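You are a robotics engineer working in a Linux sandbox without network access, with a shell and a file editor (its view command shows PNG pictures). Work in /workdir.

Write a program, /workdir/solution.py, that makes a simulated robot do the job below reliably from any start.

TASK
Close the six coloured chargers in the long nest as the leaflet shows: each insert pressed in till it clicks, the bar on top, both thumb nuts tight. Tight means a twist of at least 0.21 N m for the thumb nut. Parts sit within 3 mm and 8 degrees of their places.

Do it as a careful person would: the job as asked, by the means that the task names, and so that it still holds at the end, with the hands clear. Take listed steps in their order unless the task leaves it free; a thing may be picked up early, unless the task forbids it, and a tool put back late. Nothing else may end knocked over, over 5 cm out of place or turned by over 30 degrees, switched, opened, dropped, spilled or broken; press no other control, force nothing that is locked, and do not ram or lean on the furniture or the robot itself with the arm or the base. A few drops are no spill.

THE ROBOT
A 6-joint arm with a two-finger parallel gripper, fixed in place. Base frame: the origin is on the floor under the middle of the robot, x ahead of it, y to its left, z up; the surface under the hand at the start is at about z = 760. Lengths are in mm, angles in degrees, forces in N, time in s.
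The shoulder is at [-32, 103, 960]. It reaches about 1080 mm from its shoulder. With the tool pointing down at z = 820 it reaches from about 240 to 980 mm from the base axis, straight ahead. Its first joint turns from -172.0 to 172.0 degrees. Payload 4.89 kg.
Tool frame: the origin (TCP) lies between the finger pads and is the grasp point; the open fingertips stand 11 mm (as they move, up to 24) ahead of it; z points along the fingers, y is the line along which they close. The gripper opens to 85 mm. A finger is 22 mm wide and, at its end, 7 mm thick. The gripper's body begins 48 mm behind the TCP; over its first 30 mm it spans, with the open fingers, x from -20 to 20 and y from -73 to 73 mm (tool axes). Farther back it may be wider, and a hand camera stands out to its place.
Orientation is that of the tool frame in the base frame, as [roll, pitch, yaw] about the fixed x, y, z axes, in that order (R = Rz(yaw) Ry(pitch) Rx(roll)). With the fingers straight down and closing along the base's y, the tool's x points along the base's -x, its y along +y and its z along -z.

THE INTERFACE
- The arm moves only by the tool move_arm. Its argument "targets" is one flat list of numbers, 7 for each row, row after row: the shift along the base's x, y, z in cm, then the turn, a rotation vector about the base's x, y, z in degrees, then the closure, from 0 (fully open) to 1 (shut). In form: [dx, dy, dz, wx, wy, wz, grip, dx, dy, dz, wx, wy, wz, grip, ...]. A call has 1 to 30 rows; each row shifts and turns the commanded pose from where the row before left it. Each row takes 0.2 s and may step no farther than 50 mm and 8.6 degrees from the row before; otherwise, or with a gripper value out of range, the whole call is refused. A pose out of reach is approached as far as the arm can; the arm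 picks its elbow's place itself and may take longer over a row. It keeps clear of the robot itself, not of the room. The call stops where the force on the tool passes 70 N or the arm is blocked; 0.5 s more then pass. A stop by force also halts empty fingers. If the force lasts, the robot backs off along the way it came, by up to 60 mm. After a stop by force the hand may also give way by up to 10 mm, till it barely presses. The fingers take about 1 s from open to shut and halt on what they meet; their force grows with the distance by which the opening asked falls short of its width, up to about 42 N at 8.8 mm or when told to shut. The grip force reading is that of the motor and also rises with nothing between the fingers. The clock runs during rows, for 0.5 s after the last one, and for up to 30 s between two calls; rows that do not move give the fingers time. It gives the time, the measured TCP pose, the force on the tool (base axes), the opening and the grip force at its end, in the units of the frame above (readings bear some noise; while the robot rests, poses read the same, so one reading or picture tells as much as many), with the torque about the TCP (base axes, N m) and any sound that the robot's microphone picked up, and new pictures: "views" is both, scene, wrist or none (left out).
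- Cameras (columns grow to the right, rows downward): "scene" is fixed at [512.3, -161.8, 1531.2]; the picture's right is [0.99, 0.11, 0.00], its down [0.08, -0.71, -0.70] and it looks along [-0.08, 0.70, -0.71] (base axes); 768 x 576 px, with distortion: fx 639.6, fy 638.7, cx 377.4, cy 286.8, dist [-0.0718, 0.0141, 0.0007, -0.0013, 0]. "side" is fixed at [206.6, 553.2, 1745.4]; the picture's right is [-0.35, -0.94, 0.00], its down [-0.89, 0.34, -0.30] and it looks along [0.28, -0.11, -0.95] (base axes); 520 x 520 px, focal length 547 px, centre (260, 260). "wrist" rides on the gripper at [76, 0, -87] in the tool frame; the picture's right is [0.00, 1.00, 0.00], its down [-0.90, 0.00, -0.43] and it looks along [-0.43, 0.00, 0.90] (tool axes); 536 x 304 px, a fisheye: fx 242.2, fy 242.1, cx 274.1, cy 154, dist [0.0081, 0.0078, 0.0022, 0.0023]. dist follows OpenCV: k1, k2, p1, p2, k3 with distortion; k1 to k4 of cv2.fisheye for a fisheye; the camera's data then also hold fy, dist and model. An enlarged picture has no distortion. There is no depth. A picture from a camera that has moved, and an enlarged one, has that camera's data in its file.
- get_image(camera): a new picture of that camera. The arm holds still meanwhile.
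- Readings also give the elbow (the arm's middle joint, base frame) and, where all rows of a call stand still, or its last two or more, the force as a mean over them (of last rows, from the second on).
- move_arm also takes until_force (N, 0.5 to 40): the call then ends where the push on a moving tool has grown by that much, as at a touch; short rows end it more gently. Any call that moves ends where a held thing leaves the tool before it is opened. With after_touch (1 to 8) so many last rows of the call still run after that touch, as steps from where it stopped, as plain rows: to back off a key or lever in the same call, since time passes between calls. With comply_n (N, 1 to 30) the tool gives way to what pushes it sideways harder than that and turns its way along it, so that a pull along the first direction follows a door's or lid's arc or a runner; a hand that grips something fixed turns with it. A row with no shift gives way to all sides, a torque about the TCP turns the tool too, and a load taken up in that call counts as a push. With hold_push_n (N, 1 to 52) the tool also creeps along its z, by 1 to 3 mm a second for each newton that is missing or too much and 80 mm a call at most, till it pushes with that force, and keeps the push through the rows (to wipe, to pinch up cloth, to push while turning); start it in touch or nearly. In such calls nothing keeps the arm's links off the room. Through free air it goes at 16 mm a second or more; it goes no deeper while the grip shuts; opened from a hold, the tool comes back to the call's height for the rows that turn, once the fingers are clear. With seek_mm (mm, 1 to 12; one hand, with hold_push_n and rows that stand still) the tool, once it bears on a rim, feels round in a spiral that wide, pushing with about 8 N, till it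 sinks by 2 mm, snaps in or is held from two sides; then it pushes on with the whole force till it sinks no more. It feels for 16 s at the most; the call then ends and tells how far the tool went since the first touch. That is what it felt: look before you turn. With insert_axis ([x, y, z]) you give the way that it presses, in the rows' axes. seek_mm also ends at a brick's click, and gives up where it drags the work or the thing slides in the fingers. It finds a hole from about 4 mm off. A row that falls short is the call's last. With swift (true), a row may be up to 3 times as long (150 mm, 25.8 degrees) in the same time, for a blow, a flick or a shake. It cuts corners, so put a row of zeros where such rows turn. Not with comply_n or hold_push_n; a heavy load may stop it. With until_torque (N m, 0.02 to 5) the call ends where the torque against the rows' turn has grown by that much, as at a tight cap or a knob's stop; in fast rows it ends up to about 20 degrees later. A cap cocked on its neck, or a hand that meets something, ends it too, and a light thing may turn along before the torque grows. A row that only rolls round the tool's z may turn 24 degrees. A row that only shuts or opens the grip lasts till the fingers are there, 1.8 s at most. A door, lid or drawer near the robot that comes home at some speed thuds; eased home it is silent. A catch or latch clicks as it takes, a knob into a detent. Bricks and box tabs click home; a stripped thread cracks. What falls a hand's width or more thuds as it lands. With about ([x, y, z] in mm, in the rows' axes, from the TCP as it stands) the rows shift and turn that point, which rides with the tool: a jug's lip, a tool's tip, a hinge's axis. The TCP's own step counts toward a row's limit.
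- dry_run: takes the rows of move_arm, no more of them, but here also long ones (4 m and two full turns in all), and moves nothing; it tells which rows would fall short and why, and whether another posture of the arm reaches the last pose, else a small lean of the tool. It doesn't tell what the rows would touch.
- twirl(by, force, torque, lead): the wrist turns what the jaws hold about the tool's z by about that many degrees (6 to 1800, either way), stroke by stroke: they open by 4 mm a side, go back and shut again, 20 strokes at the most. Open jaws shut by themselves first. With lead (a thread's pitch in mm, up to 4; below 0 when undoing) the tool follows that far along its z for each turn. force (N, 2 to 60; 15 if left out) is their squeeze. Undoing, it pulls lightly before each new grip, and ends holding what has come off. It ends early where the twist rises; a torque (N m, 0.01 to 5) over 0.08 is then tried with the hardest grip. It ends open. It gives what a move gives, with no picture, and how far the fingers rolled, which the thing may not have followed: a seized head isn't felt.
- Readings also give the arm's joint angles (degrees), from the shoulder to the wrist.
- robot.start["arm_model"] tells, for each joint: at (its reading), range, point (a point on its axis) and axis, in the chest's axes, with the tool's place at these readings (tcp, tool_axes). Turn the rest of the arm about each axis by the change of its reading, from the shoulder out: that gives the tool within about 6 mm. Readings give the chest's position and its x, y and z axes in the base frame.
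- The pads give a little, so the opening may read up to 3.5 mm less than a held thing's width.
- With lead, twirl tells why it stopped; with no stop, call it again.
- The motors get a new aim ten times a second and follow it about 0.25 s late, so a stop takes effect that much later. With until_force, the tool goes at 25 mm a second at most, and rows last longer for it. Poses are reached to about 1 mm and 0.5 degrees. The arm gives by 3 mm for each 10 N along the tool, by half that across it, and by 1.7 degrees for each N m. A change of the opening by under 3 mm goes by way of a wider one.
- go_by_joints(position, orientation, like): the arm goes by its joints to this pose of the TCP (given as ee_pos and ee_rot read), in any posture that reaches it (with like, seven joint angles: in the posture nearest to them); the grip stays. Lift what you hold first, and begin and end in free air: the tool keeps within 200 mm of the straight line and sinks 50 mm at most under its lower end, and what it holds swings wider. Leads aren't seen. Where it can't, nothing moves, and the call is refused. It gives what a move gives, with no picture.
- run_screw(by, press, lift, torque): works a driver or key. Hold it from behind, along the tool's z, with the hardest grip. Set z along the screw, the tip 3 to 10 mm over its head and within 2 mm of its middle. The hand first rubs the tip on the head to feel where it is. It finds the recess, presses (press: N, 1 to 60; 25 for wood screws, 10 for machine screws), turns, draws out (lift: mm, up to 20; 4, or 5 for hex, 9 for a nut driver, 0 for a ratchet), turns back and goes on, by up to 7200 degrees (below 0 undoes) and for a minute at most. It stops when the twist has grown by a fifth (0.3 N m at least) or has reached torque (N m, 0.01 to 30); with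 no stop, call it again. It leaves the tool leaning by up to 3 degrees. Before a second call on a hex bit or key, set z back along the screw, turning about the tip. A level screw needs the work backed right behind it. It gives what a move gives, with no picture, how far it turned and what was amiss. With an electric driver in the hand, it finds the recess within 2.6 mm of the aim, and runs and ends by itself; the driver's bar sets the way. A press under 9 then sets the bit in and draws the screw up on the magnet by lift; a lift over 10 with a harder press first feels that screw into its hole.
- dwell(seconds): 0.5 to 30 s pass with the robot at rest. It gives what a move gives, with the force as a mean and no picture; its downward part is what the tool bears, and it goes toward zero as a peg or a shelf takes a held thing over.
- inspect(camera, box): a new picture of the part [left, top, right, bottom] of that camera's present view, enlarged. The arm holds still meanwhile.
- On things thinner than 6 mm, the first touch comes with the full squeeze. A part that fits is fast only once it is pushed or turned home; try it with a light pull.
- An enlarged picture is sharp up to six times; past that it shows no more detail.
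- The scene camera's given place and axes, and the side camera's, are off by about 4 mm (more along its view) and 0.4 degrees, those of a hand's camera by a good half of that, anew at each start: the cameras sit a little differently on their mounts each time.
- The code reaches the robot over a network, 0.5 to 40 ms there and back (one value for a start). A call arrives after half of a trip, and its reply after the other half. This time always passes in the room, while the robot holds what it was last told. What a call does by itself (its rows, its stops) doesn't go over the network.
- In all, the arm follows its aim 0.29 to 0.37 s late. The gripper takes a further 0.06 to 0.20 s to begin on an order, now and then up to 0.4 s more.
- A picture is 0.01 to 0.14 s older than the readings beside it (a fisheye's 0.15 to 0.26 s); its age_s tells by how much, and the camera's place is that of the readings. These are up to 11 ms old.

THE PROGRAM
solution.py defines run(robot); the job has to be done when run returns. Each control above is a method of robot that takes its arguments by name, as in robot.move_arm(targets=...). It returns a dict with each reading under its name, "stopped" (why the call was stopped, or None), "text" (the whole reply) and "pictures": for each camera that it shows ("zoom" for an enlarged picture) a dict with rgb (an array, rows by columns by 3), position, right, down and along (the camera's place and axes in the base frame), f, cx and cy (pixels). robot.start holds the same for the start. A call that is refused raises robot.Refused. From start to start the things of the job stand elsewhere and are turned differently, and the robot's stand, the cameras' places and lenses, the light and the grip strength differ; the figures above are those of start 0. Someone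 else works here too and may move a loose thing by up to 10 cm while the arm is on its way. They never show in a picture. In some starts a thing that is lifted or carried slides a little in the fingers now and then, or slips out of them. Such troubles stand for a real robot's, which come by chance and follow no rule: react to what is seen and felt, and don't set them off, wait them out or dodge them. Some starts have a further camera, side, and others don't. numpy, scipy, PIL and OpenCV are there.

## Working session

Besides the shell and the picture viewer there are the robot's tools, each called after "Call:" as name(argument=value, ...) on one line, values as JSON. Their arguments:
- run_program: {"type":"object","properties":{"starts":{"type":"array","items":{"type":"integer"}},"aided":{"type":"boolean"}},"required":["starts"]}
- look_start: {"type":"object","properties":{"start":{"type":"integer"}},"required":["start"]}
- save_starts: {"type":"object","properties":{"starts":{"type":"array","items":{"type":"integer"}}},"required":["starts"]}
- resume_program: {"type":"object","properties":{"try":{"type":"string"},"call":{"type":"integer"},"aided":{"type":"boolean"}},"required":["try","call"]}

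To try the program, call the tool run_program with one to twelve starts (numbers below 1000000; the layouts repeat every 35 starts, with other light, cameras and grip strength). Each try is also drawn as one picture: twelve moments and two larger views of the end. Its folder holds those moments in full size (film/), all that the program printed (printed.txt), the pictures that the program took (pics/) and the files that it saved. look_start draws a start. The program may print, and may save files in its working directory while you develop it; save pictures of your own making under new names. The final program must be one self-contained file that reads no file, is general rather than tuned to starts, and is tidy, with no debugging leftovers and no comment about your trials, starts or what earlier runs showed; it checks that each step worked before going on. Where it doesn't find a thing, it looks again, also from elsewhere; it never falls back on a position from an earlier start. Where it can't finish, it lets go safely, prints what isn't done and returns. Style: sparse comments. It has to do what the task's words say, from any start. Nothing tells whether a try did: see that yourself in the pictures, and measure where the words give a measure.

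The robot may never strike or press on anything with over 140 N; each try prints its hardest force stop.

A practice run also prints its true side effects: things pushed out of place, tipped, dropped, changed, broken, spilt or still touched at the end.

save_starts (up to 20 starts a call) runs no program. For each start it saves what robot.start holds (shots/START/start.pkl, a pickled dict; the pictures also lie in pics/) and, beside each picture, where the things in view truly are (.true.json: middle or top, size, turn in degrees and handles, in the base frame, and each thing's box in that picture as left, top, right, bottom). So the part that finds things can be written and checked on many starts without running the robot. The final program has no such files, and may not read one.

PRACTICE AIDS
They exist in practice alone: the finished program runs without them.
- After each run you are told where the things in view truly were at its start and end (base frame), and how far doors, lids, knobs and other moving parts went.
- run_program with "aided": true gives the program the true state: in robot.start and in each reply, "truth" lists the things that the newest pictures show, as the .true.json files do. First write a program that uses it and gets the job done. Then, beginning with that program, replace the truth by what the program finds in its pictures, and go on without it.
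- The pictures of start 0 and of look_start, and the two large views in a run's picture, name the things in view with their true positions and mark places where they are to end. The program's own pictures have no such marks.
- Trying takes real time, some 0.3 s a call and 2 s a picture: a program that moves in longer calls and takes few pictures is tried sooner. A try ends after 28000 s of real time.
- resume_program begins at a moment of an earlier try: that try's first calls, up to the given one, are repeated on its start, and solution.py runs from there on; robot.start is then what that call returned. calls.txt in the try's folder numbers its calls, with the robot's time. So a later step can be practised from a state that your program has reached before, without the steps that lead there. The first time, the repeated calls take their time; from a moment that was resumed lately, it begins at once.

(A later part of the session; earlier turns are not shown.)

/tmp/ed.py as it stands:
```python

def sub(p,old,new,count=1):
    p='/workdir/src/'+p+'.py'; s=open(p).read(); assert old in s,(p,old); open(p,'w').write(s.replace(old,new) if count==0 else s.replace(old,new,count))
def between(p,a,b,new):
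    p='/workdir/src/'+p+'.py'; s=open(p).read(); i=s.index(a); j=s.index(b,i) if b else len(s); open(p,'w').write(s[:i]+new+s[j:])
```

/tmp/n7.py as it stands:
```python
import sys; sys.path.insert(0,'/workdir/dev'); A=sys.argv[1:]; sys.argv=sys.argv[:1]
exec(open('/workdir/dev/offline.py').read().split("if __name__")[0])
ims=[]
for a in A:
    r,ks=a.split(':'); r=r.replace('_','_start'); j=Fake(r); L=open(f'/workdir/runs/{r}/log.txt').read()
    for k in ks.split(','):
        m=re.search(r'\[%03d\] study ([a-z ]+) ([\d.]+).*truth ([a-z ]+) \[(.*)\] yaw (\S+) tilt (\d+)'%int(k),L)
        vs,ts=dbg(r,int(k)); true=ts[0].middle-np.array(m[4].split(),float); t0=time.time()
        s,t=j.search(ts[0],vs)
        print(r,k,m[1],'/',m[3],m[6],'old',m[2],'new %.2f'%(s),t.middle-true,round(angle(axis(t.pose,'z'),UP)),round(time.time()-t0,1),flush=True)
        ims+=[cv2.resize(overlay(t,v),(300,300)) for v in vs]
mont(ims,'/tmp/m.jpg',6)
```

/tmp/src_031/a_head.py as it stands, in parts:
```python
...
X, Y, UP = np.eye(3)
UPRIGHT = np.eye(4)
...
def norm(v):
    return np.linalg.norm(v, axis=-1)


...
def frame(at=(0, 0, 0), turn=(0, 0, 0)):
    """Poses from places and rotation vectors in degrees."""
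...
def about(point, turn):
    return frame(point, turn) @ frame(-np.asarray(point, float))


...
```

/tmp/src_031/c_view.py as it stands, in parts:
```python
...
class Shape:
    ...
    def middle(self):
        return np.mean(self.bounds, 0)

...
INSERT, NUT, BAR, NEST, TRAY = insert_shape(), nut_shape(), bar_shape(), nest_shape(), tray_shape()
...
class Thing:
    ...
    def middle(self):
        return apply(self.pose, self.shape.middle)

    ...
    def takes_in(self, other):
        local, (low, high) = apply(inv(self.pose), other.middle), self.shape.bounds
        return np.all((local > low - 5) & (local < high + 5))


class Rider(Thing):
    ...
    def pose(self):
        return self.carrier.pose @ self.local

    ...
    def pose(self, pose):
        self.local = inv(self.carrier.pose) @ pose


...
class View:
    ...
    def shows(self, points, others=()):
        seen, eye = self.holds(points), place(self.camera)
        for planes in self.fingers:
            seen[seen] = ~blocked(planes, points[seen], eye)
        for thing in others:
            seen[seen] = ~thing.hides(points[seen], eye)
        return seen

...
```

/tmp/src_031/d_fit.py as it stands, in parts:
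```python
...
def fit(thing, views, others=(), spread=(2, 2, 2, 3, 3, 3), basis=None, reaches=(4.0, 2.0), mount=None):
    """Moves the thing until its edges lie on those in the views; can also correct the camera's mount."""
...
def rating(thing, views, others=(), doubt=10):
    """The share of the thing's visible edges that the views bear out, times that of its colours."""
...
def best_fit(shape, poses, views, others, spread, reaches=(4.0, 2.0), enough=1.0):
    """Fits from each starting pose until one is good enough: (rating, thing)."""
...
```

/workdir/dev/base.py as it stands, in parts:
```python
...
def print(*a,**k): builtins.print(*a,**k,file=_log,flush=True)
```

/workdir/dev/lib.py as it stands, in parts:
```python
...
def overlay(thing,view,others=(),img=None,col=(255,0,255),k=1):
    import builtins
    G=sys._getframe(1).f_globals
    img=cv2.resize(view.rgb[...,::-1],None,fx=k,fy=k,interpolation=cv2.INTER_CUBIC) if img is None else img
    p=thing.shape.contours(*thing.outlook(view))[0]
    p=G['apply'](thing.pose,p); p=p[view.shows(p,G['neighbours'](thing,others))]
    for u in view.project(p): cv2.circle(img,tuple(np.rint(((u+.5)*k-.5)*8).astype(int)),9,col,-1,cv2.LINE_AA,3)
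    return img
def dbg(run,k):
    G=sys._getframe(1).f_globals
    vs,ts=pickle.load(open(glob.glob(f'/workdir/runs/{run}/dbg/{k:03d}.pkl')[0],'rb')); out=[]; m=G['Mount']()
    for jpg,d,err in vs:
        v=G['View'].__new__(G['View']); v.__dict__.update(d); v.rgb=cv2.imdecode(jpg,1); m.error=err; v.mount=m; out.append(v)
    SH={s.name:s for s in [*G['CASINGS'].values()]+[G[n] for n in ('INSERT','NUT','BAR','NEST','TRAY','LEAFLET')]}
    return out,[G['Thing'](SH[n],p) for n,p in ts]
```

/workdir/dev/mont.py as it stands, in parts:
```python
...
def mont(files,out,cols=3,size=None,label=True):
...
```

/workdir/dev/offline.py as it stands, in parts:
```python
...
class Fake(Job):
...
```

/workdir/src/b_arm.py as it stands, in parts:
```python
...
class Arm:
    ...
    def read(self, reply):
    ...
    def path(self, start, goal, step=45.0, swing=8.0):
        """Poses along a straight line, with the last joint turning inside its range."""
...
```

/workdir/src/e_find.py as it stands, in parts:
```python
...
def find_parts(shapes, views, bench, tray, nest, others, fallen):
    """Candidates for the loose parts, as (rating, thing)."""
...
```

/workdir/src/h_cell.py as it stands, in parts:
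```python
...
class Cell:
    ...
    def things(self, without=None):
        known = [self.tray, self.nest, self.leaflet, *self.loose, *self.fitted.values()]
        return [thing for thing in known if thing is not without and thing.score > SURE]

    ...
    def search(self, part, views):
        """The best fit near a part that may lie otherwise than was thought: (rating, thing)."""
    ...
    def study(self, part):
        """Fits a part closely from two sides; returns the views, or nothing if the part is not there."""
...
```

```bash
cd /workdir && grep -H "\] study" runs/0{24,25,26,27,28,29,30,31}_start*/log.txt | awk '{s=$0; sub(/^runs\//,"",s); print s}' | python3 -c "
import sys,re
for l in sys.stdin:
    m=re.search(r'^(\d+)_start(\d+).*\[(\d+)\] study ([a-z ]+) (-?[\d.]+)(.*)',l)
    if m and float(m[5])<0.64: print(m[1]+'_'+m[2],int(m[3]),m[4],m[5],re.sub(r' +',' ',m[6][m[6].find('truth'):])[:90])
"
```

```text
024_15 50 insert 0.62 truth power insert [ 0.7 0.62 -1.04] yaw -104.0 tilt 87
024_15 56 insert 0.58 truth power insert [ 0.39 0.48 -0.91] yaw 76.0 tilt 87
024_15 59 insert 0.54 truth power insert [ 0.19 0.32 -0.35] yaw 9.0 tilt 87
024_18 41 insert 0.63 truth power insert [ 1.25 -0.44 -1.34] yaw 125.0 tilt 8
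024_18 52 insert 0.63 truth power insert [ 0.8 -0.53 -0.26] yaw -99.0 tilt 87
024_18 54 insert 0.6 truth power insert [ 0.17 -0.27 -0.28] yaw -91.0 tilt 87
024_18 58 insert 0.63 truth power insert [0.57 0.34 0.25] yaw 100.0 tilt 87
024_18 59 insert 0.4 truth clamp bar [ 45.62 108.38 -12.66] yaw -45.0 tilt 0
024_18 60 insert 0.63 truth power insert [54.25 54.56 13.09] yaw 100.0 tilt 87
024_18 61 insert 0.05 truth power insert [-155.22 -0.85 11.42] yaw 100.0 tilt 87
024_18 62 insert 0.11 truth power insert [-58.46 -57.52 14.42] yaw 100.0 tilt 87
024_18 65 insert 0.61 truth power insert [ 0.81 -0.33 0.05] yaw -108.0 tilt 87
024_4 36 insert 0.56 truth power insert [ 0.08 0.07 -1.19] yaw 124.0 tilt 8
024_4 44 insert 0.61 truth power insert [-0.68 0.32 -0.83] yaw -148.0 tilt 87
024_4 45 insert 0.56 truth power insert [-0.63 0.52 -0.81] yaw 67.0 tilt 87
024_4 46 insert 0.63 truth power insert [-4.45 38.33 12.68] yaw 67.0 tilt 87
024_4 47 insert 0.22 truth thumb nut [186.32 19.3 -18.64] yaw 117.0 tilt 0
024_4 48 insert 0.06 truth thumb nut [ 130.83 -148.12 -19.99] yaw 117.0 tilt 0
024_4 51 insert 0.62 truth power insert [-1.1 0.34 -0.58] yaw -94.0 tilt 87
024_4 56 insert 0.56 truth power insert [-0.55 0.31 -0.62] yaw 67.0 tilt 87
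024_4 60 insert 0.57 truth power insert [-0.2 -0.1 -0.71] yaw 125.0 tilt 87
024_4 63 insert 0.63 truth thumb nut [ 18.65 141.31 -13.34] yaw -45.0 tilt 0
024_4 64 insert 0.58 truth power insert [ 0.02 -0.02 -0.62] yaw 125.0 tilt 87
024_4 67 insert 0.58 truth power insert [-0.46 0.32 -0.73] yaw 125.0 tilt 87
024_4 70 insert 0.55 truth power insert [-0.31 0.54 -1. ] yaw 85.0 tilt 87
024_4 73 insert 0.57 truth power insert [-0.18 0.53 -0.58] yaw 125.0 tilt 87
024_4 75 insert 0.58 truth power insert [-0.36 0.51 -0.75] yaw 90.0 tilt 87
024_8 47 insert 0.63 truth power insert [-0.42 0.3 -1.02] yaw -116.0 tilt 87
024_8 53 insert 0.62 truth power insert [ 0.48 -0.57 -1.14] yaw 58.0 tilt 87
024_8 59 insert 0.63 truth thumb nut [ 39.01 160.33 -16.61] yaw 170.0 tilt 0
024_8 60 insert 0.17 truth closing nest [ 9.88 -9.73 5.51] yaw -47.0 tilt 0
024_8 61 insert 0.63 truth thumb nut [-13.71 234.36 -16.36] yaw 170.0 tilt 0
024_8 62 insert 0.06 truth power insert [32.92 20.98 0.7 ] yaw 43.0 tilt 0
024_8 63 insert 0.07 truth thumb nut [133.63 -85.34 -14.95] yaw -45.0 tilt 0
024_8 64 insert 0.1 truth power insert [ 8.91 15.05 0.7 ] yaw 42.0 tilt 0
024_8 65 insert 0.09 truth thumb nut [207.78 -60.5 -9.21] yaw -45.0 tilt 0
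024_8 66 insert 0.04 truth thumb nut [ 1.15 -72.43 -15.19] yaw 170.0 tilt 0
024_8 67 insert 0.14 truth clamp bar [ 13.29 123.93 -12.76] yaw -45.0 tilt 0
024_8 68 insert 0.07 truth thumb nut [-171.67 112.96 -16.22] yaw 170.0 tilt 0
024_8 69 insert 0.18 truth power insert [154.05 137.94 9.13] yaw -20.0 tilt 87
024_8 73 insert 0.26 truth thumb nut [-10.37 227.01 -15.91] yaw 170.0 tilt 0
024_8 75 insert 0.09 truth thumb nut [167.01 -17.62 -13.95] yaw -45.0 tilt 0
024_8 76 insert 0.12 truth thumb nut [153.72 -80.75 -10.91] yaw -45.0 tilt 0
024_8 77 insert 0.07 truth power insert [31.44 17.93 -1.35] yaw 42.0 tilt 0
024_8 78 insert 0.14 truth closing nest [ 9.68 -10.39 5.5 ] yaw -47.0 tilt 0
024_8 79 insert 0.08 truth thumb nut [133.43 -84.93 -14.9 ] yaw -45.0 tilt 0
024_8 80 insert 0.14 truth clamp bar [ 18.05 133.12 -7.22] yaw -45.0 tilt 0
024_8 81 insert 0.13 truth power insert [10.95 15.38 2.59] yaw 42.0 tilt 0
025_10 48 insert 0.6 truth power insert [0.41 0.06 0.09] yaw -36.0 tilt 87
025_10 52 insert 0.63 truth thumb nut [ 18.92 140.15 -12.62] yaw -45.0 tilt 0
025_10 55 insert 0.6 truth power insert [0.1 0.18 0.18] yaw -38.0 tilt 87
025_11 54 insert 0.61 truth power insert [ 0.32 -0.13 0.66] yaw 1.0 tilt 87
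025_12 44 insert 0.56 truth power insert [ 0.2 -0.12 1.02] yaw 167.0 tilt 87
025_12 56 insert 0.56 truth power insert [ 0.69 -0.82 0.72] yaw 116.0 tilt 87
025_12 66 thumb nut 0.63 truth thumb nut [-0.45 -0.15 -0.68] yaw -45.0 tilt 0
025_13 38 insert 0.6 truth power insert [-0.28 0.53 -0.26] yaw -110.0 tilt 87
025_13 40 insert 0.59 truth power insert [-0.2 0.62 -0.7 ] yaw -97.0 tilt 87
025_13 44 insert 0.61 truth power insert [ 0.17 0.49 -0.57] yaw -47.0 tilt 87
025_13 46 insert 0.52 truth power insert [ 0.56 0.48 -0.8 ] yaw 21.0 tilt 87
025_13 50 insert 0.62 truth power insert [ 0.46 0.68 -0.33] yaw -57.0 tilt 87
025_13 51 insert 0.62 truth thumb nut [ 19.03 141.05 -13.39] yaw -45.0 tilt 0
025_13 54 insert 0.57 truth power insert [ 0.21 0.42 -0.58] yaw -93.0 tilt 87
025_13 60 insert 0.16 truth thumb nut [205.82 89.79 -14.26] yaw -45.0 tilt 0
025_13 61 insert 0.17 truth thumb nut [ 92.93 -197.62 -16.17] yaw -45.0 tilt 0
025_13 62 insert 0.06 truth thumb nut [145.77 -93.9 -9.5 ] yaw -45.0 tilt 0
025_13 65 insert 0.62 truth power insert [-0.22 0.61 -0.76] yaw -94.0 tilt 87
025_13 73 thumb nut 0.62 truth thumb nut [-0.36 0.36 -0.38] yaw -45.0 tilt 0
025_14 29 red casing 0.63 truth red casing [ 0.45 0.22 -0.89] yaw 112.0 tilt 0
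025_14 51 insert 0.63 truth power insert [ 0.77 -0. -1.08] yaw -35.0 tilt 87
025_14 55 insert 0.6 truth power insert [ 0.36 0.33 -1.03] yaw 139.0 tilt 87
025_14 56 insert 0.08 truth thumb nut [127.56 -4.43 -14.87] yaw -93.0 tilt 0
025_14 57 insert 0.61 truth power insert [-1.75 63.97 11.94] yaw 139.0 tilt 87
025_14 59 insert 0.1 truth clamp bar [ -0.9 132.23 -13.05] yaw -45.0 tilt 0
025_14 60 insert 0.09 truth thumb nut [156.42 -97.56 -17.83] yaw -93.0 tilt 0
025_16 45 insert 0.63 truth power insert [-0.6 0.31 -0.16] yaw -123.0 tilt 87
025_16 56 insert 0.6 truth power insert [-0.12 -0.07 -0.02] yaw 49.0 tilt 87
025_16 61 insert 0.61 truth power insert [ 0.19 -0.55 0.15] yaw 57.0 tilt 87
025_16 62 insert 0.44 truth thumb nut [-21.18 231.76 -16.21] yaw 15.0 tilt 0
025_16 63 insert 0.22 truth clamp bar [ 36.34 111.96 -7.76] yaw -45.0 tilt 0
025_16 67 insert 0.62 truth power insert [ 0.34 -0.59 -0.38] yaw 57.0 tilt 87
025_16 68 insert 0.16 truth blue casing [-26.27 165.74 -19.26] yaw 56.0 tilt 0
025_16 69 insert 0.25 truth thumb nut [ 120.01 -195.5 -18.08] yaw -62.0 tilt 0
025_16 70 insert 0.34 truth thumb nut [ 103.28 -194.74 -13.29] yaw -62.0 tilt 0
025_16 74 insert 0.62 truth power insert [ 0.19 -0.64 -0.39] yaw 57.0 tilt 87
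025_16 75 insert 0.12 truth thumb nut [157.08 -26.15 -18.33] yaw -62.0 tilt 0
025_16 76 insert 0.14 truth thumb nut [197.3 -58.45 -10.83] yaw -62.0 tilt 0
025_16 77 insert 0.21 truth thumb nut [ 122.3 -175.55 -17.37] yaw -62.0 tilt 0
025_16 78 insert 0.27 truth clamp bar [ 31.34 110.2 -11.9 ] yaw -45.0 tilt 0
025_16 79 insert 0.62 truth thumb nut [ 32.38 156.75 -16.48] yaw 15.0 tilt 0
025_16 82 insert 0.63 truth power insert [ 0.13 -0.68 -0.39] yaw 57.0 tilt 87
025_16 83 insert 0.15 truth thumb nut [180.65 -14.25 -11.16] yaw -62.0 tilt 0
025_16 84 insert 0.09 truth thumb nut [133.47 -34.8 -16.97] yaw -62.0 tilt 0
025_16 85 insert 0.56 truth thumb nut [-20.63 230.78 -16. ] yaw 15.0 tilt 0
025_16 86 insert 0.23 truth thumb nut [ 123.4 -189.7 -17.04] yaw -62.0 tilt 0
025_16 87 insert 0.62 truth thumb nut [ 32.63 156.47 -16.77] yaw 15.0 tilt 0
025_16 90 insert 0.62 truth power insert [ 0.07 -0.61 -0.64] yaw 57.0 tilt 87
025_16 91 insert 0.18 truth thumb nut [ 100.17 -175.54 -17.42] yaw -62.0 tilt 0
025_16 92 insert 0.13 truth thumb nut [158.78 -66.57 -17.35] yaw -62.0 tilt 0
025_16 93 insert 0.13 truth blue casing [-25.43 165.54 -19.56] yaw 56.0 tilt 0
025_16 94 insert 0.25 truth thumb nut [ 123.37 -189.71 -18.81] yaw -62.0 tilt 0
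025_16 95 insert 0.63 truth thumb nut [ 32.15 156.4 -17.43] yaw 15.0 tilt 0
025_16 98 insert 0.62 truth power insert [ 0.05 -0.42 0.06] yaw 57.0 tilt 87
025_16 99 insert 0.13 truth thumb nut [139.01 -85.5 -16.14] yaw -62.0 tilt 0
025_16 100 insert 0.12 truth thumb nut [183.45 -51.91 -18.16] yaw -62.0 tilt 0
025_16 101 insert 0.14 truth blue casing [-25.76 165.87 -18.79] yaw 56.0 tilt 0
025_16 102 insert 0.18 truth thumb nut [ 120.77 -193.15 -15.89] yaw -62.0 tilt 0
025_16 103 insert 0.63 truth thumb nut [ 32.58 156.45 -16.8 ] yaw 15.0 tilt 0
025_16 107 insert 0.26 truth thumb nut [ 123.81 -189.27 -19.58] yaw -62.0 tilt 0
025_17 50 insert 0.61 truth power insert [-0.34 -0.14 -0.39] yaw -70.0 tilt 87
025_19 56 insert 0.57 truth power insert [-0.15 -0.21 0.53] yaw 64.0 tilt 87
025_3 48 insert 0.62 truth power insert [-0.35 0.32 -0.71] yaw 152.0 tilt 87
025_3 49 insert 0.06 truth closing nest [29.53 24.92 8.67] yaw 136.0 tilt 0
025_3 50 insert 0.06 truth power insert [30.78 18.63 0.53] yaw -134.0 tilt 0
025_3 51 insert 0.07 truth yellow casing [17.28 36.05 13.31] yaw 46.0 tilt 0
025_3 52 insert 0.11 truth thumb nut [190.5 -59.64 -10.9 ] yaw -45.0 tilt 0
025_3 53 insert 0.07 truth thumb nut [144.7 -95.52 -11.32] yaw -45.0 tilt 0
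025_3 54 insert 0.05 truth power insert [ 2.97 18.51 3.4 ] yaw -135.0 tilt 0
025_3 55 insert 0.07 truth power insert [-21.48 2.76 0.92] yaw -134.0 tilt 0
025_3 60 insert 0.54 truth power insert [-0.18 0.58 -2.34] yaw 152.0 tilt 87
025_3 61 insert 0.07 truth yellow casing [27.25 17.17 13.05] yaw 46.0 tilt 0
025_3 62 insert 0.2 truth power insert [-17.29 -30.53 15.5 ] yaw 152.0 tilt 87
025_3 63 insert 0.24 truth power insert [28.24 40.99 1.75] yaw 120.0 tilt 8
025_3 64 insert 0.05 truth power insert [18.47 32.25 0.09] yaw -135.0 tilt 0
025_3 65 insert 0.07 truth yellow casing [ 2.74 -20.4 12.54] yaw 46.0 tilt 0
025_3 66 insert 0.08 truth thumb nut [139.32 -91.15 -14.27] yaw -45.0 tilt 0
025_3 71 insert 0.58 truth power insert [-0.63 0.19 -0.75] yaw 152.0 tilt 87
025_3 72 insert 0.11 truth thumb nut [192.59 -13.07 -12.89] yaw -45.0 tilt 0
025_3 73 insert 0.08 truth thumb nut [157.95 -18.15 -11.65] yaw -45.0 tilt 0
025_3 74 insert 0.15 truth thumb nut [ 143.23 -190.2 -25.8 ] yaw -45.0 tilt 0
025_3 75 insert 0.14 truth red casing [-39.12 198.54 -15.02] yaw 46.0 tilt 0
025_3 76 insert 0.08 truth thumb nut [172.13 -70.29 -11.79] yaw -45.0 tilt 0
025_3 77 insert 0.15 truth power insert [46.94 11.88 -0.48] yaw 120.0 tilt 8
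025_3 78 insert 0.19 truth thumb nut [ 119.46 -187.29 -15.37] yaw -45.0 tilt 0
025_3 79 insert 0.13 truth thumb nut [199.19 -45.02 -15.02] yaw -45.0 tilt 0
025_3 84 insert 0.63 truth power insert [-0.39 0.13 -0.66] yaw 152.0 tilt 87
025_3 85 insert 0.1 truth thumb nut [137.76 -46.5 -13.88] yaw -45.0 tilt 0
025_3 86 insert 0.18 truth power insert [51.03 24.02 5. ] yaw 120.0 tilt 8
025_3 87 insert 0.12 truth thumb nut [177.83 -55.13 -15.31] yaw -45.0 tilt 0
025_3 88 insert 0.23 truth thumb nut [ 119.23 -188.29 -15.1 ] yaw -45.0 tilt 0
025_9 46 insert 0.6 truth power insert [-0.59 -0.44 0.2 ] yaw -89.0 tilt 87
025_9 54 insert 0.58 truth power insert [-0.35 0.19 0.48] yaw -51.0 tilt 87
025_9 55 insert 0.53 truth power insert [-14.29 52.87 12.72] yaw -51.0 tilt 87
025_9 57 insert 0.15 truth thumb nut [214.48 81.61 -14.41] yaw -45.0 tilt 0
025_9 58 insert 0.06 truth thumb nut [140.07 -88.35 -14.67] yaw -45.0 tilt 0
025_9 59 insert 0.13 truth clamp bar [ 19.74 128.76 -11.86] yaw -45.0 tilt 0
025_9 62 insert 0.59 truth power insert [-0.53 0.26 0.08] yaw -95.0 tilt 87
027_11 10 thumb nut 0.23 truth yellow casing [-2.69 -9.34 6.78] yaw 45.0 tilt 0
027_11 11 thumb nut 0.21 truth yellow casing [-1.96 -7.09 6.45] yaw 45.0 tilt 0
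027_11 20 thumb nut 0.2 truth yellow casing [-2.54 -5.68 5.15] yaw 45.0 tilt 0
027_11 21 thumb nut 0.23 truth yellow casing [-2.18 -6.65 6.27] yaw 45.0 tilt 0
027_11 25 thumb nut 0.2 truth yellow casing [2.68 5.87 7.6 ] yaw 45.0 tilt 0
027_11 26 thumb nut 0.21 truth yellow casing [-2.47 -6.82 6.29] yaw 45.0 tilt 0
027_11 30 thumb nut 0.15 truth yellow casing [14.14 7.82 12.07] yaw 45.0 tilt 0
027_11 31 thumb nut 0.21 truth yellow casing [2.53 5.08 7.72] yaw 45.0 tilt 0
027_11 32 thumb nut 0.24 truth yellow casing [-3.59 -2.9 8.15] yaw 45.0 tilt 0
027_11 36 thumb nut 0.22 truth yellow casing [-2.06 10.95 9.95] yaw 45.0 tilt 0
027_11 37 thumb nut 0.2 truth yellow casing [2.55 6.07 7.57] yaw 45.0 tilt 0
027_11 41 thumb nut 0.25 truth power insert [-5.58 -4.2 5.36] yaw 124.0 tilt 87
027_11 42 thumb nut 0.16 truth yellow casing [14.13 7.83 12.13] yaw 45.0 tilt 0
027_11 43 thumb nut 0.23 truth yellow casing [-7.84 -2.01 2.47] yaw 45.0 tilt 0
027_11 44 thumb nut 0.22 truth yellow casing [5.7 2.61 5.75] yaw 45.0 tilt 0
027_11 45 thumb nut 0.21 truth yellow casing [-2.05 -5.87 3.11] yaw 45.0 tilt 0
027_11 49 thumb nut 0.24 truth yellow casing [4.05 3.35 7.75] yaw 45.0 tilt 0
027_11 50 thumb nut 0.19 truth yellow casing [2.42 6.33 7.24] yaw 45.0 tilt 0
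027_11 54 thumb nut 0.23 truth yellow casing [1.13 7.12 9.95] yaw 45.0 tilt 0
027_11 55 thumb nut 0.19 truth yellow casing [2.64 6.02 7.94] yaw 45.0 tilt 0
027_11 59 thumb nut 0.23 truth power insert [-7.53 -6.07 4.22] yaw 124.0 tilt 87
027_11 60 thumb nut 0.27 truth yellow casing [-6.65 -1.36 11.22] yaw 45.0 tilt 0
027_11 61 thumb nut 0.22 truth yellow casing [2.11 7.04 6.54] yaw 45.0 tilt 0
027_11 62 thumb nut 0.23 truth yellow casing [-7.48 0.43 5.3 ] yaw 45.0 tilt 0
027_2 6 thumb nut 0.23 truth thumb nut [0.5 2.7 2.56] yaw -156.0 tilt 90
027_2 10 thumb nut 0.24 truth yellow casing [-2.55 -7.1 5.42] yaw 45.0 tilt 0
027_2 11 thumb nut 0.22 truth yellow casing [ 4.15 10.14 6.97] yaw 45.0 tilt 0
027_2 17 thumb nut 0.25 truth yellow casing [-2.55 -7.28 5.56] yaw 45.0 tilt 0
027_2 18 thumb nut 0.22 truth yellow casing [3.75 9.63 6.68] yaw 45.0 tilt 0
027_2 20 thumb nut 0.21 truth yellow casing [-2.11 -8.81 6.4 ] yaw 45.0 tilt 0
027_2 21 thumb nut 0.26 truth yellow casing [ 1.3 6.76 10.09] yaw 45.0 tilt 0
027_2 23 thumb nut 0.32 truth yellow casing [-0.01 1.09 10.05] yaw 45.0 tilt 0
027_2 24 thumb nut 0.28 truth yellow casing [ 0.24 9.34 13.6 ] yaw 45.0 tilt 0
027_2 25 thumb nut 0.23 truth yellow casing [-2.35 -7.13 6.14] yaw 45.0 tilt 0
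027_2 27 thumb nut 0.21 truth yellow casing [11.45 8.59 11.07] yaw 45.0 tilt 0
027_2 28 thumb nut 0.29 truth yellow casing [ 1.71 7.36 10.78] yaw 45.0 tilt 0
027_2 29 thumb nut 0.28 truth yellow casing [ 0.1 -9.16 1.91] yaw 45.0 tilt 0
027_2 31 thumb nut 0.29 truth yellow casing [-1.51 -5.36 9.6 ] yaw 45.0 tilt 0
027_2 32 thumb nut 0.21 truth yellow casing [-2.84 -9.28 6.28] yaw 45.0 tilt 0
027_2 33 thumb nut 0.3 truth yellow casing [ 0.36 9.45 13.96] yaw 45.0 tilt 0
027_2 35 thumb nut 0.28 truth yellow casing [-0.14 -9.17 2.37] yaw 45.0 tilt 0
027_2 36 thumb nut 0.25 truth yellow casing [1.03 6.74 9.9 ] yaw 45.0 tilt 0
027_2 38 thumb nut 0.22 truth yellow casing [-3.29 -9.36 6.73] yaw 45.0 tilt 0
027_2 39 thumb nut 0.25 truth yellow casing [1.18 6.7 9.59] yaw 45.0 tilt 0
027_7 6 thumb nut 0.24 truth thumb nut [-0.09 -2.38 1.02] yaw 160.0 tilt 90
027_7 10 thumb nut 0.09 truth yellow casing [ -5.65 -4.06 -14.19] yaw 26.0 tilt 0
027_7 11 thumb nut 0.3 truth yellow casing [-1.43 -9.29 2.57] yaw 45.0 tilt 0
027_7 13 thumb nut 0.12 truth yellow casing [ 4.95 -2.21 -17.34] yaw 26.0 tilt 0
027_7 14 thumb nut 0.22 truth yellow casing [-3.33 -8.35 6. ] yaw 45.0 tilt 0
027_7 16 thumb nut 0.21 truth thumb nut [-0.39 -0.09 -0.85] yaw 160.0 tilt 90
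027_7 17 thumb nut 0.22 truth thumb nut [-4.4 2.51 -1.09] yaw 62.0 tilt 90
027_7 18 thumb nut 0.27 truth yellow casing [-2.42 7.67 13.51] yaw 45.0 tilt 0
027_7 19 thumb nut 0.28 truth yellow casing [ 4.75 1.49 -9.67] yaw 26.0 tilt 0
027_7 21 thumb nut 0.11 truth power insert [27.57 48.04 8.77] yaw 45.0 tilt 0
027_7 22 thumb nut 0.21 truth yellow casing [ 8.08 1.33 10.32] yaw 45.0 tilt 0
027_7 23 thumb nut 0.22 truth thumb nut [-4.3 2.5 -1.29] yaw 62.0 tilt 90
027_7 24 thumb nut 0.24 truth thumb nut [-0.31 0.47 1.86] yaw 160.0 tilt 90
027_7 25 thumb nut 0.17 truth yellow casing [ -7.7 -12.72 10.7 ] yaw 45.0 tilt 0
027_7 26 thumb nut 0.16 truth yellow casing [ 3.63 2.63 -7.25] yaw 26.0 tilt 0
027_7 28 thumb nut 0.15 truth yellow casing [ -6.86 1.96 -11.77] yaw 26.0 tilt 0
027_7 29 thumb nut 0.22 truth thumb nut [ 0.58 -1.32 -0.4 ] yaw 160.0 tilt 90
027_7 30 thumb nut 0.22 truth thumb nut [-4.34 2.49 -0.8 ] yaw 62.0 tilt 90
027_7 31 thumb nut 0.25 truth yellow casing [-0.27 6.4 8.95] yaw 45.0 tilt 0
027_7 32 thumb nut 0.27 truth yellow casing [ -4.5 -10.28 2.02] yaw 45.0 tilt 0
027_7 34 thumb nut 0.09 truth power insert [27.58 47.62 8.53] yaw 45.0 tilt 0
027_7 35 thumb nut 0.22 truth yellow casing [ 7.04 0.1 10.32] yaw 45.0 tilt 0
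027_7 36 thumb nut 0.19 truth yellow casing [ -3.04 -4.77 -12.47] yaw 26.0 tilt 0
027_7 37 thumb nut 0.23 truth thumb nut [-0.39 0.43 1.74] yaw 160.0 tilt 90
027_7 38 thumb nut 0.22 truth thumb nut [-4.29 2.69 -1.1 ] yaw 62.0 tilt 90
027_7 39 thumb nut 0.17 truth yellow casing [ 3.23 -1.72 -14.01] yaw 26.0 tilt 0
027_7 40 thumb nut 0.25 truth yellow casing [-2.67 -6.02 6.93] yaw 45.0 tilt 0
027_7 42 thumb nut 0.1 truth power insert [27.6 47.92 8.52] yaw 45.0 tilt 0
027_7 43 thumb nut 0.29 truth yellow casing [-0.73 5.59 13.3 ] yaw 45.0 tilt 0
027_7 44 thumb nut 0.21 truth thumb nut [-0.5 -2.54 1.85] yaw 160.0 tilt 90
027_7 45 thumb nut 0.18 truth thumb nut [-4.02 6.35 -0.61] yaw 62.0 tilt 90
027_7 46 thumb nut 0.16 truth yellow casing [ -2.99 -3.96 -12.87] yaw 26.0 tilt 0
027_7 47 thumb nut 0.29 truth yellow casing [ -5.58 -10.43 9.87] yaw 45.0 tilt 0
027_7 49 thumb nut 0.16 truth yellow casing [12.53 7.23 10.31] yaw 45.0 tilt 0
027_7 50 thumb nut 0.11 truth power insert [30.57 46.46 5.8 ] yaw 45.0 tilt 0
027_7 51 thumb nut 0.15 truth yellow casing [ 7.29 -5.75 -13.03] yaw 26.0 tilt 0
027_7 52 thumb nut 0.15 truth yellow casing [ -1.47 -0.73 -12.26] yaw 26.0 tilt 0
027_7 53 thumb nut 0.23 truth thumb nut [ 0.75 -1.51 -0.46] yaw 160.0 tilt 90
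027_7 54 thumb nut 0.16 truth thumb nut [-0.3 1.76 -0.55] yaw 62.0 tilt 90
027_7 55 thumb nut 0.22 truth yellow casing [-3.6 -6.23 3.14] yaw 45.0 tilt 0
028_2 13 thumb nut 0.63 truth thumb nut [ 0.33 -0.14 -0.7 ] yaw 177.0 tilt 90
028_2 24 thumb nut 0.63 truth thumb nut [ 0.44 0.71 -0.91] yaw 106.0 tilt 0
028_7 17 thumb nut 0.05 truth yellow casing [ 5.03 -2.69 -11.94] yaw 26.0 tilt 0
028_7 18 thumb nut 0.16 truth power insert [29.87 44.62 5.33] yaw 45.0 tilt 0
028_7 20 thumb nut 0.23 truth yellow casing [ 2.71 -1.91 -11.17] yaw 26.0 tilt 0
028_7 21 thumb nut 0.11 truth power insert [30.71 45.4 5.06] yaw 45.0 tilt 0
028_7 23 thumb nut 0.48 truth yellow casing [-7.15 -6.88 7.63] yaw 45.0 tilt 0
028_7 24 thumb nut 0.63 truth thumb nut [-1.07 -0.52 -0.64] yaw 159.0 tilt 90
030_11 53 insert 0.59 truth power insert [-0.04 0.41 0.77] yaw -69.0 tilt 87
030_16 42 insert 0.63 truth power insert [-0.43 0.27 -0.01] yaw -123.0 tilt 87
030_16 54 insert 0.62 truth power insert [-0.03 0.14 -0.61] yaw 49.0 tilt 87
030_3 49 insert 0.63 truth power insert [-0.36 0.33 -0.78] yaw 152.0 tilt 87
030_3 54 insert 0.13 truth thumb nut [127.39 17.06 -14.9 ] yaw -45.0 tilt 0
030_3 55 insert 0.11 truth thumb nut [134.59 -87.76 -14.06] yaw -45.0 tilt 0
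030_5 43 insert 0.6 truth power insert [ 0.05 0.19 -0.72] yaw 77.0 tilt 8
030_5 48 insert 0.62 truth power insert [-0.23 -0.24 -0.52] yaw 112.0 tilt 87
030_5 55 insert 0.38 truth thumb nut [-22.12 222.92 -13.37] yaw -44.0 tilt 0
030_5 56 insert 0.62 truth thumb nut [ 30.34 150.55 -12.89] yaw -44.0 tilt 0
030_5 57 insert 0.13 truth power insert [ 145.3 -218.71 10.13] yaw 135.0 tilt 87
030_5 60 insert 0.62 truth power insert [-0.05 0.49 -0.99] yaw -144.0 tilt 87
031_0 30 red casing 0.62 truth red casing [-0.08 -0.48 -0.69] yaw -164.0 tilt 90
031_0 33 red casing 0.62 truth red casing [-0.12 -0.66 -0.62] yaw -164.0 tilt 90
031_0 36 red casing 0.62 truth red casing [-0.04 -0.7 -0.62] yaw -164.0 tilt 90
031_0 42 red casing 0.62 truth red casing [-0.21 -0.74 -0.16] yaw -164.0 tilt 90
031_0 45 red casing 0.61 truth red casing [-0.31 -0.66 -0.55] yaw -164.0 tilt 90
031_0 48 red casing 0.63 truth red casing [-0.23 -0.56 -0.66] yaw -164.0 tilt 90
031_1 59 insert 0.62 truth thumb nut [ 19.75 140.74 -12.75] yaw -45.0 tilt 0
031_1 60 insert 0.2 truth thumb nut [138.65 163.1 -12.07] yaw -45.0 tilt 0
031_1 61 insert 0.45 truth power insert [-0.17 0.33 0.04] yaw -43.0 tilt 87
031_1 64 insert 0.34 truth power insert [-0.56 0.07 2.37] yaw -114.0 tilt 87
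031_1 66 insert 0.55 truth power insert [ 0.21 0.31 -0.37] yaw -42.0 tilt 87
031_1 67 insert 0.23 truth thumb nut [200.71 90.91 -14.19] yaw -45.0 tilt 0
031_1 68 insert 0.21 truth clamp bar [-31.89 162.06 -9.42] yaw 137.0 tilt 0
031_1 69 insert 0.21 truth thumb nut [ 133.27 -184.78 -7.45] yaw -45.0 tilt 0
031_1 70 insert 0.62 truth power insert [ 0.12 0.32 -0.19] yaw -114.0 tilt 87
031_1 73 insert 0.6 truth power insert [-0.18 -0.08 -0.14] yaw -60.0 tilt 87
031_1 75 insert 0.56 truth power insert [ 0.03 -0.15 -0.26] yaw 103.0 tilt 87
031_1 79 insert 0.6 truth power insert [-0.29 0.02 -0.07] yaw -42.0 tilt 87
031_1 81 insert 0.54 truth power insert [ 0.39 0.31 -0.03] yaw -86.0 tilt 87
031_2 36 red casing 0.26 truth closing nest [-11.74 0.08 -7.25] yaw 116.0 tilt 0
031_2 37 red casing 0.63 truth red casing [ 0.05 -0.34 -1.12] yaw -30.0 tilt 72
031_2 51 yellow casing 0.14 truth yellow casing [1.56 9.34 7.95] yaw 4.0 tilt 90
031_2 64 insert 0.55 truth power insert [ 0.59 0.11 -0.48] yaw 13.0 tilt 87
031_2 75 insert 0.63 truth power insert [ 0.33 0.66 -1.22] yaw -42.0 tilt 87
031_2 78 insert 0.54 truth power insert [-0.15 -0.18 -0.69] yaw 110.0 tilt 87
031_2 83 insert 0.58 truth power insert [ 0.54 -0.18 -0.48] yaw 29.0 tilt 87
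031_2 85 insert 0.63 truth power insert [-0.46 0.28 -1.13] yaw 6.0 tilt 87
031_2 91 insert 0.57 truth power insert [-0.08 -0.3 -0.92] yaw 24.0 tilt 87
031_2 98 insert 0.13 truth power insert [-22.69 8.78 -1.69] yaw -154.0 tilt 0
031_2 99 insert 0.1 truth power insert [19.28 27.27 -0.62] yaw -154.0 tilt 0
031_2 101 insert 0.11 truth thumb nut [ 131.44 -108.3 -11.68] yaw 134.0 tilt 0
031_2 102 insert 0.12 truth power insert [16.7 27.87 -2.64] yaw -154.0 tilt 0
031_2 103 insert 0.31 truth clamp bar [ 20.69 134.44 -17.8 ] yaw -45.0 tilt 0
031_2 104 insert 0.13 truth thumb nut [117.47 -71.88 -19.1 ] yaw 134.0 tilt 0
031_2 105 insert 0.11 truth thumb nut [162.82 -93.51 -16.53] yaw 134.0 tilt 0
031_2 108 insert 0.57 truth power insert [ 0. 0.65 -0.75] yaw 114.0 tilt 87
031_2 111 insert 0.55 truth power insert [ 0.34 0.05 -0.76] yaw 112.0 tilt 87
031_2 132 thumb nut 0.61 truth thumb nut [-0.44 0.5 -0.95] yaw -169.0 tilt 0
031_6 29 red casing 0.27 truth red casing [ 5.68 11.47 10.94] yaw -157.0 tilt 90
031_6 30 blue casing 0.48 truth blue casing [ 7.97 3.13 -2.2 ] yaw -58.0 tilt 41
031_6 36 red casing 0.21 truth red casing [-5.36 8.62 5.47] yaw 140.0 tilt 90
031_6 37 blue casing 0.27 truth blue casing [ 8.67 14.92 -17.85] yaw -60.0 tilt 42
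031_6 43 red casing 0.19 truth red casing [-9.03 4.33 12.64] yaw 140.0 tilt 90
031_6 45 red casing 0.2 truth red casing [-7.28 6.02 11. ] yaw 140.0 tilt 90
031_6 47 red casing 0.3 truth red casing [-24.41 -10.31 13.99] yaw 140.0 tilt 90
031_6 49 red casing 0.19 truth red casing [-7.53 5.84 11.41] yaw 140.0 tilt 90
031_6 51 red casing 0.19 truth red casing [-5.74 3.9 10.57] yaw 140.0 tilt 90
031_6 53 red casing 0.3 truth red casing [-24.19 -10.36 13.91] yaw 140.0 tilt 90
031_6 55 red casing 0.3 truth red casing [-24.28 -10.15 13.89] yaw 140.0 tilt 90
```

```bash
cd /workdir && cat > /tmp/p1.py <<'EOF'
exec(open('/tmp/ed.py').read())
between('h_cell','    def search(self, part, views):','    def study(self, part):','''    def search(self, part, views):
        """The best fit near a part that may lie otherwise than was thought: (rating, thing)."""
        others, reaches, good = self.things(part), (5, 2.5, 1.3), 0.62
        if part.shape is BAR:
            return best_fit(BAR, [part.pose], views, others, (2, 2, 2, 1, 0.5, 1), reaches)
        turns = [UPRIGHT, about(max(part.shape.middle[2], -20) * UP, (0, 180, 0))]
        turns += [frame(turn=size * way) for size in (18, -18, 38, -38) for way in np.eye(3)]

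        def best_of(poses):
            return best_fit(part.shape, poses, views, others, (2, 2, 2, 6, 6, 5), reaches, good)

        def refined(pose):
            best = best_of(pose @ np.array(turns))
            if best[0] > good:
                return best
            return max(best, best_of(frame(np.r_[3 * np.eye(3), -3 * np.eye(3)]) @ best[1].pose), key=first)

        best = refined(part.pose)
        if best[0] < 0.54:
            found = find_parts([part.shape], views, self.bench, self.tray, self.nest, others, True)
            poses = [thing.pose for _, thing in sorted(found, key=first, reverse=True) if norm(thing.middle - part.middle) < 35
                     and not any(other.shape is part.shape and other.takes_in(thing) for other in others)]
            score, thing = refined(best_of(poses[:6])[1].pose) if poses else best
            if score > max(best[0], 0.5) and all(view.shows(thing.corners, others).mean() > 0.5 for view in views):
                return score, thing
        return best

''')
EOF
python3 /tmp/p1.py && python3 /tmp/n7.py 031_6:29,30,36,37,43,47 031_2:36,51 031_1:60,61,64 027_11:41 > /tmp/o1.txt 2>&1; cat /tmp/o1.txt
```

```text
031_start6 29 red casing / red casing 90 old 0.27 new 0.72 [-0.08 -0.4  -1.22] 90 2.9
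031_start6 30 blue casing / blue casing 41 old 0.48 new 0.71 [-0.49 -0.24 -0.66] 41 0.2
031_start6 36 red casing / red casing 90 old 0.21 new 0.22 [-2.69  6.13  3.96] 4 3.7
031_start6 37 blue casing / blue casing 42 old 0.27 new 0.29 [ 11.65  10.93 -16.74] 101 3.8
031_start6 43 red casing / red casing 90 old 0.19 new 0.19 [-9.72  3.92 14.9 ] 9 5.4
031_start6 47 red casing / red casing 90 old 0.3 new 0.50 [ 0.26 -0.56 -0.34] 91 4.9
031_start2 36 red casing / closing nest 0 old 0.26 new 0.29 [-13.53   0.77  -9.21] 24 5.0
031_start2 51 yellow casing / yellow casing 90 old 0.14 new 0.51 [-0.42 17.05 -1.06] 90 4.2
031_start1 60 insert / thumb nut 0 old 0.2 new 0.22 [144.16 172.44  -2.34] 57 4.6
031_start1 61 insert / power insert 87 old 0.45 new 0.44 [-0.13  0.34  0.1 ] 88 5.4
031_start1 64 insert / power insert 87 old 0.34 new 0.63 [ 0.49  0.06 -0.21] 87 1.5
027_start11 41 thumb nut / power insert 87 old 0.25 new 0.37 [-3.97 -2.94  4.14] 57 2.8
```

```bash
cd /workdir && cp src/h_cell.py /tmp/h_bak.py && sed -i 's/^            if score > max(best\[0\], 0.5) and/            print("   wide",round(score,2),[round(view.shows(thing.corners, others).mean(),2) for view in views],round(angle(axis(thing.pose,"z"),UP)))\n&/' src/h_cell.py && python3 /tmp/n7.py 031_6:36,37,43,45,47,49 031_2:36,51 031_1:60 027_11:41,59 028_7:23 2>&1; cp /tmp/h_bak.py src/h_cell.py
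```

```text
   wide 0.49 [np.float64(1.0), np.float64(0.89)] 90
031_start6 36 red casing / red casing 90 old 0.21 new 0.22 [-2.69  6.13  3.96] 4 3.7
   wide 0.47 [np.float64(1.0), np.float64(0.95)] 37
031_start6 37 blue casing / blue casing 42 old 0.27 new 0.29 [ 11.65  10.93 -16.74] 101 3.8
   wide 0.49 [np.float64(1.0), np.float64(0.89)] 90
031_start6 43 red casing / red casing 90 old 0.19 new 0.19 [-9.72  3.92 14.9 ] 9 4.1
   wide 0.51 [np.float64(1.0), np.float64(0.89)] 91
031_start6 45 red casing / red casing 90 old 0.2 new 0.51 [ 0.26 -0.57 -0.13] 91 4.2
   wide 0.5 [np.float64(1.0), np.float64(0.89)] 91
031_start6 47 red casing / red casing 90 old 0.3 new 0.50 [ 0.26 -0.56 -0.34] 91 4.4
   wide 0.49 [np.float64(1.0), np.float64(0.89)] 90
031_start6 49 red casing / red casing 90 old 0.19 new 0.21 [-8.79  5.11 11.07] 7 5.2
   wide 0.26 [np.float64(0.46), np.float64(0.46)] 6
031_start2 36 red casing / closing nest 0 old 0.26 new 0.29 [-13.53   0.77  -9.21] 24 4.9
   wide 0.51 [np.float64(0.79), np.float64(0.95)] 90
031_start2 51 yellow casing / yellow casing 90 old 0.14 new 0.51 [-0.42 17.05 -1.06] 90 4.6
   wide 0.52 [np.float64(0.2), np.float64(0.48)] 18
031_start1 60 insert / thumb nut 0 old 0.2 new 0.22 [144.16 172.44  -2.34] 57 4.5
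   wide 0.24 [np.float64(1.0), np.float64(1.0)] 87
027_start11 41 thumb nut / power insert 87 old 0.25 new 0.37 [-3.97 -2.94  4.14] 57 2.9
   wide 0.4 [np.float64(1.0), np.float64(1.0)] 61
027_start11 59 thumb nut / power insert 87 old 0.23 new 0.32 [-4.67 -3.43  5.26] 65 3.5
   wide 0.42 [np.float64(1.0), np.float64(1.0)] 107
028_start7 23 thumb nut / yellow casing 0 old 0.48 new 0.39 [-9.04 -7.02  9.32] 85 4.5
```

```bash
cd /workdir && sed -i 's/if score > max(best\[0\], 0.5) and/if score > max(best[0], 0.45) and/' src/h_cell.py && python3 /tmp/n7.py 031_6:29,36 031_2:51 2>&1
```

```text
031_start6 29 red casing / red casing 90 old 0.27 new 0.72 [-0.08 -0.4  -1.22] 90 3.8
031_start6 36 red casing / red casing 90 old 0.21 new 0.49 [ 0.18 -0.31 -0.24] 90 4.6
031_start2 51 yellow casing / yellow casing 90 old 0.14 new 0.51 [-0.42 17.05 -1.06] 90 4.5
```

View /tmp/m.jpg

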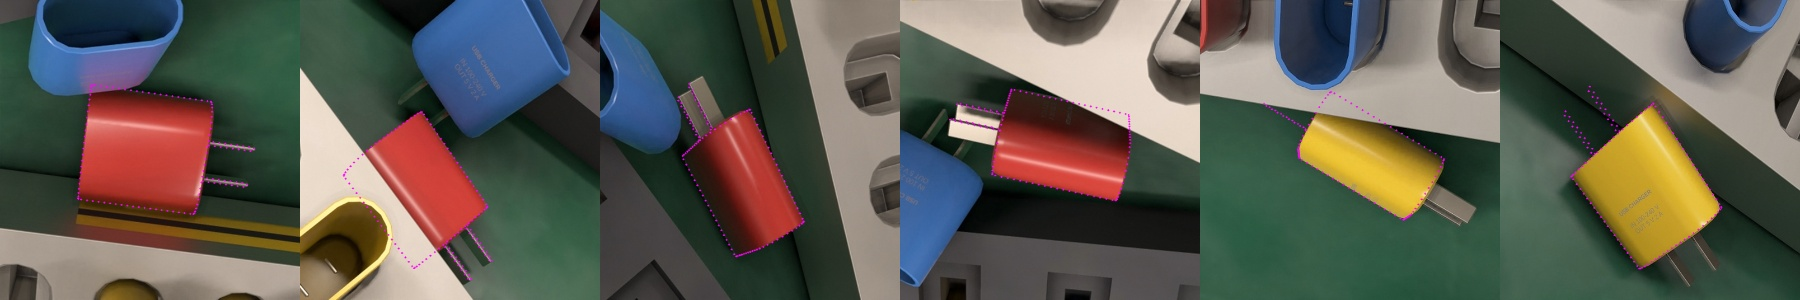

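```bash
cd /workdir && cat > /tmp/n8.py <<'EOF'
import sys; sys.path.insert(0,'/workdir/dev'); sys.argv=sys.argv[:1]
exec(open('/workdir/dev/offline.py').read().split("if __name__")[0])
r='031_start2'; j=Fake(r); vs,ts=dbg(r,51); s,t=j.search(ts[0],vs); others=j.things()
ims=[]
for T in (UPRIGHT, about(-20*UP,(0,180,0)), about(-20*UP,(180,0,0))):
    th=Thing(t.shape,t.pose@T); a=rating(th,vs,others); fit(th,vs,others,(2,2,2,6,6,5),reaches=(5,2.5,1.3)); print(a,rating(th,vs,others),[rating(th,[v],others) for v in vs])
    ims+=[cv2.resize(overlay(th,v),(300,300)) for v in vs]
mont(ims,'/tmp/m.jpg',6)
EOF
python3 /tmp/n8.py
```

```text
0.5070897635603536 0.5086008006095666 [np.float64(0.5823343747216978), np.float64(0.498359327128958)]
0.6500399762863845 0.6580627632122513 [np.float64(0.694747923480434), np.float64(0.67148089744326)]
0.6499099283339851 0.6441237283561873 [np.float64(0.6538008144498016), np.float64(0.6683006851114551)]
```

```bash
cd /workdir && cat > /tmp/p1.py <<'EOF'
exec(open('/tmp/ed.py').read())
between('h_cell','    def search(self, part, views):','    def study(self, part):','''    def search(self, part, views):
        """The best fit near a part that may lie otherwise than was thought: (rating, thing)."""
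        others, reaches, good = self.things(part), (5, 2.5, 1.3), 0.62
        if part.shape is BAR:
            return best_fit(BAR, [part.pose], views, others, (2, 2, 2, 1, 0.5, 1), reaches)
        turns = np.array([UPRIGHT, about(max(part.shape.middle[2], -20) * UP, (0, 180, 0))]
                         + [frame(turn=size * way) for size in (18, -18, 38, -38) for way in np.eye(3)])

        def best_of(poses):
            return best_fit(part.shape, poses, views, others, (2, 2, 2, 6, 6, 5), reaches, good)

        def refined(best):
            for moves in (frame(np.r_[3 * np.eye(3), -3 * np.eye(3)]), turns):
                if best[0] < good:
                    best = max(best, best_of(best[1].pose @ moves), key=first)
            return best

        best = refined(best_of(part.pose @ turns))
        if best[0] < 0.54:
            found = find_parts([part.shape], views, self.bench, self.tray, self.nest, others, True)
            poses = [thing.pose for _, thing in sorted(found, key=first, reverse=True) if norm(thing.middle - part.middle) < 35
                     and not any(other.shape is part.shape and other.takes_in(thing) for other in others)]
            score, thing = refined(best_of(poses[:6])) if poses else best
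            if score > max(best[0], 0.45) and all(view.shows(thing.corners, others).mean() > 0.5 for view in views):
                return score, thing
        return best

''')
EOF
python3 /tmp/p1.py && python3 /tmp/n7.py 031_6:29,30,36,37,43,47 031_2:36,51,98,101,103 031_1:60,61,64,67,68 027_11:41,59,60,10  2>&1
```

```text
031_start6 29 red casing / red casing 90 old 0.27 new 0.72 [-0.09 -0.41 -1.28] 90 4.7
031_start6 30 blue casing / blue casing 41 old 0.48 new 0.71 [-0.49 -0.24 -0.66] 41 0.2
031_start6 36 red casing / red casing 90 old 0.21 new 0.49 [-3.32 -2.73 -1.06] 90 5.1
031_start6 37 blue casing / blue casing 42 old 0.27 new 0.30 [ 12.44  10.73 -16.38] 100 5.5
031_start6 43 red casing / red casing 90 old 0.19 new 0.49 [ 0.16 -0.6   0.01] 90 6.1
031_start6 47 red casing / red casing 90 old 0.3 new 0.50 [ 0.27 -0.57 -0.34] 91 6.0
031_start2 36 red casing / closing nest 0 old 0.26 new 0.29 [-12.87   0.62  -9.14] 25 7.1
031_start2 51 yellow casing / yellow casing 90 old 0.14 new 0.66 [ 0.72  0.12 -1.05] 90 5.1
031_start2 98 insert / power insert 0 old 0.13 new 0.70 [-0.38  0.03 -0.79] 1 5.0
031_start2 101 insert / thumb nut 0 old 0.11 new 0.14 [146.97 -99.45  -9.87] 46 6.5
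031_start2 103 insert / clamp bar 0 old 0.31 new 0.34 [ 20.96 134.89 -18.54] 22 5.8
031_start1 60 insert / thumb nut 0 old 0.2 new 0.22 [152.2  161.16  -0.85] 69 6.1
031_start1 61 insert / power insert 87 old 0.45 new 0.44 [-0.13  0.34  0.11] 88 7.2
031_start1 64 insert / power insert 87 old 0.34 new 0.63 [ 0.48  0.04 -0.24] 87 1.6
031_start1 67 insert / thumb nut 0 old 0.23 new 0.29 [193.23  82.01 -20.45] 19 6.2
031_start1 68 insert / clamp bar 0 old 0.21 new 0.20 [-32.09 162.14 -10.2 ] 43 5.8
027_start11 41 thumb nut / power insert 87 old 0.25 new 0.44 [-4.21 -3.05  4.97] 58 4.0
027_start11 59 thumb nut / power insert 87 old 0.23 new 0.35 [-4.71 -3.3   5.22] 65 4.9
027_start11 60 thumb nut / yellow casing 0 old 0.27 new 0.32 [-11.27   1.49  10.66] 58 6.6
027_start11 10 thumb nut / yellow casing 0 old 0.23 new 0.29 [ -3.13 -13.36   2.62] 39 6.5
```

```bash
cd /workdir && python3 /tmp/n7.py 024_18:59,61,62 024_4:47,48 024_8:60,69,73,80 025_16:62,63,69,70,78,85 030_5:55,57 025_13:46,60 025_3:60,63 2>&1
```

```text
024_start18 59 insert / clamp bar 0 old 0.4 new 0.40 [ 45.73 108.42 -16.46] 32 5.9
024_start18 61 insert / power insert 87 old 0.05 new 0.13 [-166.99    7.      4.28] 138 6.2
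024_start18 62 insert / power insert 87 old 0.11 new 0.15 [-55.27 -54.99   7.17] 33 6.1
024_start4 47 insert / thumb nut 0 old 0.22 new 0.30 [189.45  18.07 -18.46] 10 5.7
024_start4 48 insert / thumb nut 0 old 0.06 new 0.12 [ 139.38 -157.81   -7.55] 64 6.6
024_start8 60 insert / closing nest 0 old 0.17 new 0.86 [-11.45  13.94   0.41] 5 5.7
024_start8 69 insert / power insert 87 old 0.18 new 0.20 [155.68 137.37   7.27] 9 6.6
024_start8 73 insert / thumb nut 0 old 0.26 new 0.52 [-13.71 234.1  -15.67] 180 6.4
024_start8 80 insert / clamp bar 0 old 0.14 new 0.30 [ 15.2  140.77 -18.79] 29 4.3
025_start16 62 insert / thumb nut 0 old 0.44 new 0.63 [-20.62 230.42 -16.5 ] 179 0.1
025_start16 63 insert / clamp bar 0 old 0.22 new 0.22 [ 27.62 103.71 -14.51] 18 5.7
025_start16 69 insert / thumb nut 0 old 0.25 new 0.32 [ 123.49 -194.34  -19.34] 21 6.5
025_start16 70 insert / thumb nut 0 old 0.34 new 0.34 [ 103.34 -195.    -13.94] 97 6.5
025_start16 78 insert / clamp bar 0 old 0.27 new 0.36 [ 36.3  107.96 -12.34] 21 6.6
025_start16 85 insert / thumb nut 0 old 0.56 new 0.61 [-20.59 230.76 -14.58] 180 3.5
030_start5 55 insert / thumb nut 0 old 0.38 new 0.53 [-23.2  225.2  -13.35] 180 7.5
030_start5 57 insert / power insert 87 old 0.13 new 0.13 [ 145.17 -218.36   10.5 ] 9 8.7
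025_start13 46 insert / power insert 87 old 0.52 new 0.51 [ 0.55  0.47 -0.8 ] 87 6.9
025_start13 60 insert / thumb nut 0 old 0.16 new 0.26 [205.98  91.   -15.9 ] 1 6.8
025_start3 60 insert / power insert 87 old 0.54 new 0.60 [-0.54  0.07 -0.91] 87 3.2
025_start3 63 insert / power insert 8 old 0.24 new 0.25 [27.96 41.04  2.66] 21 5.7
```

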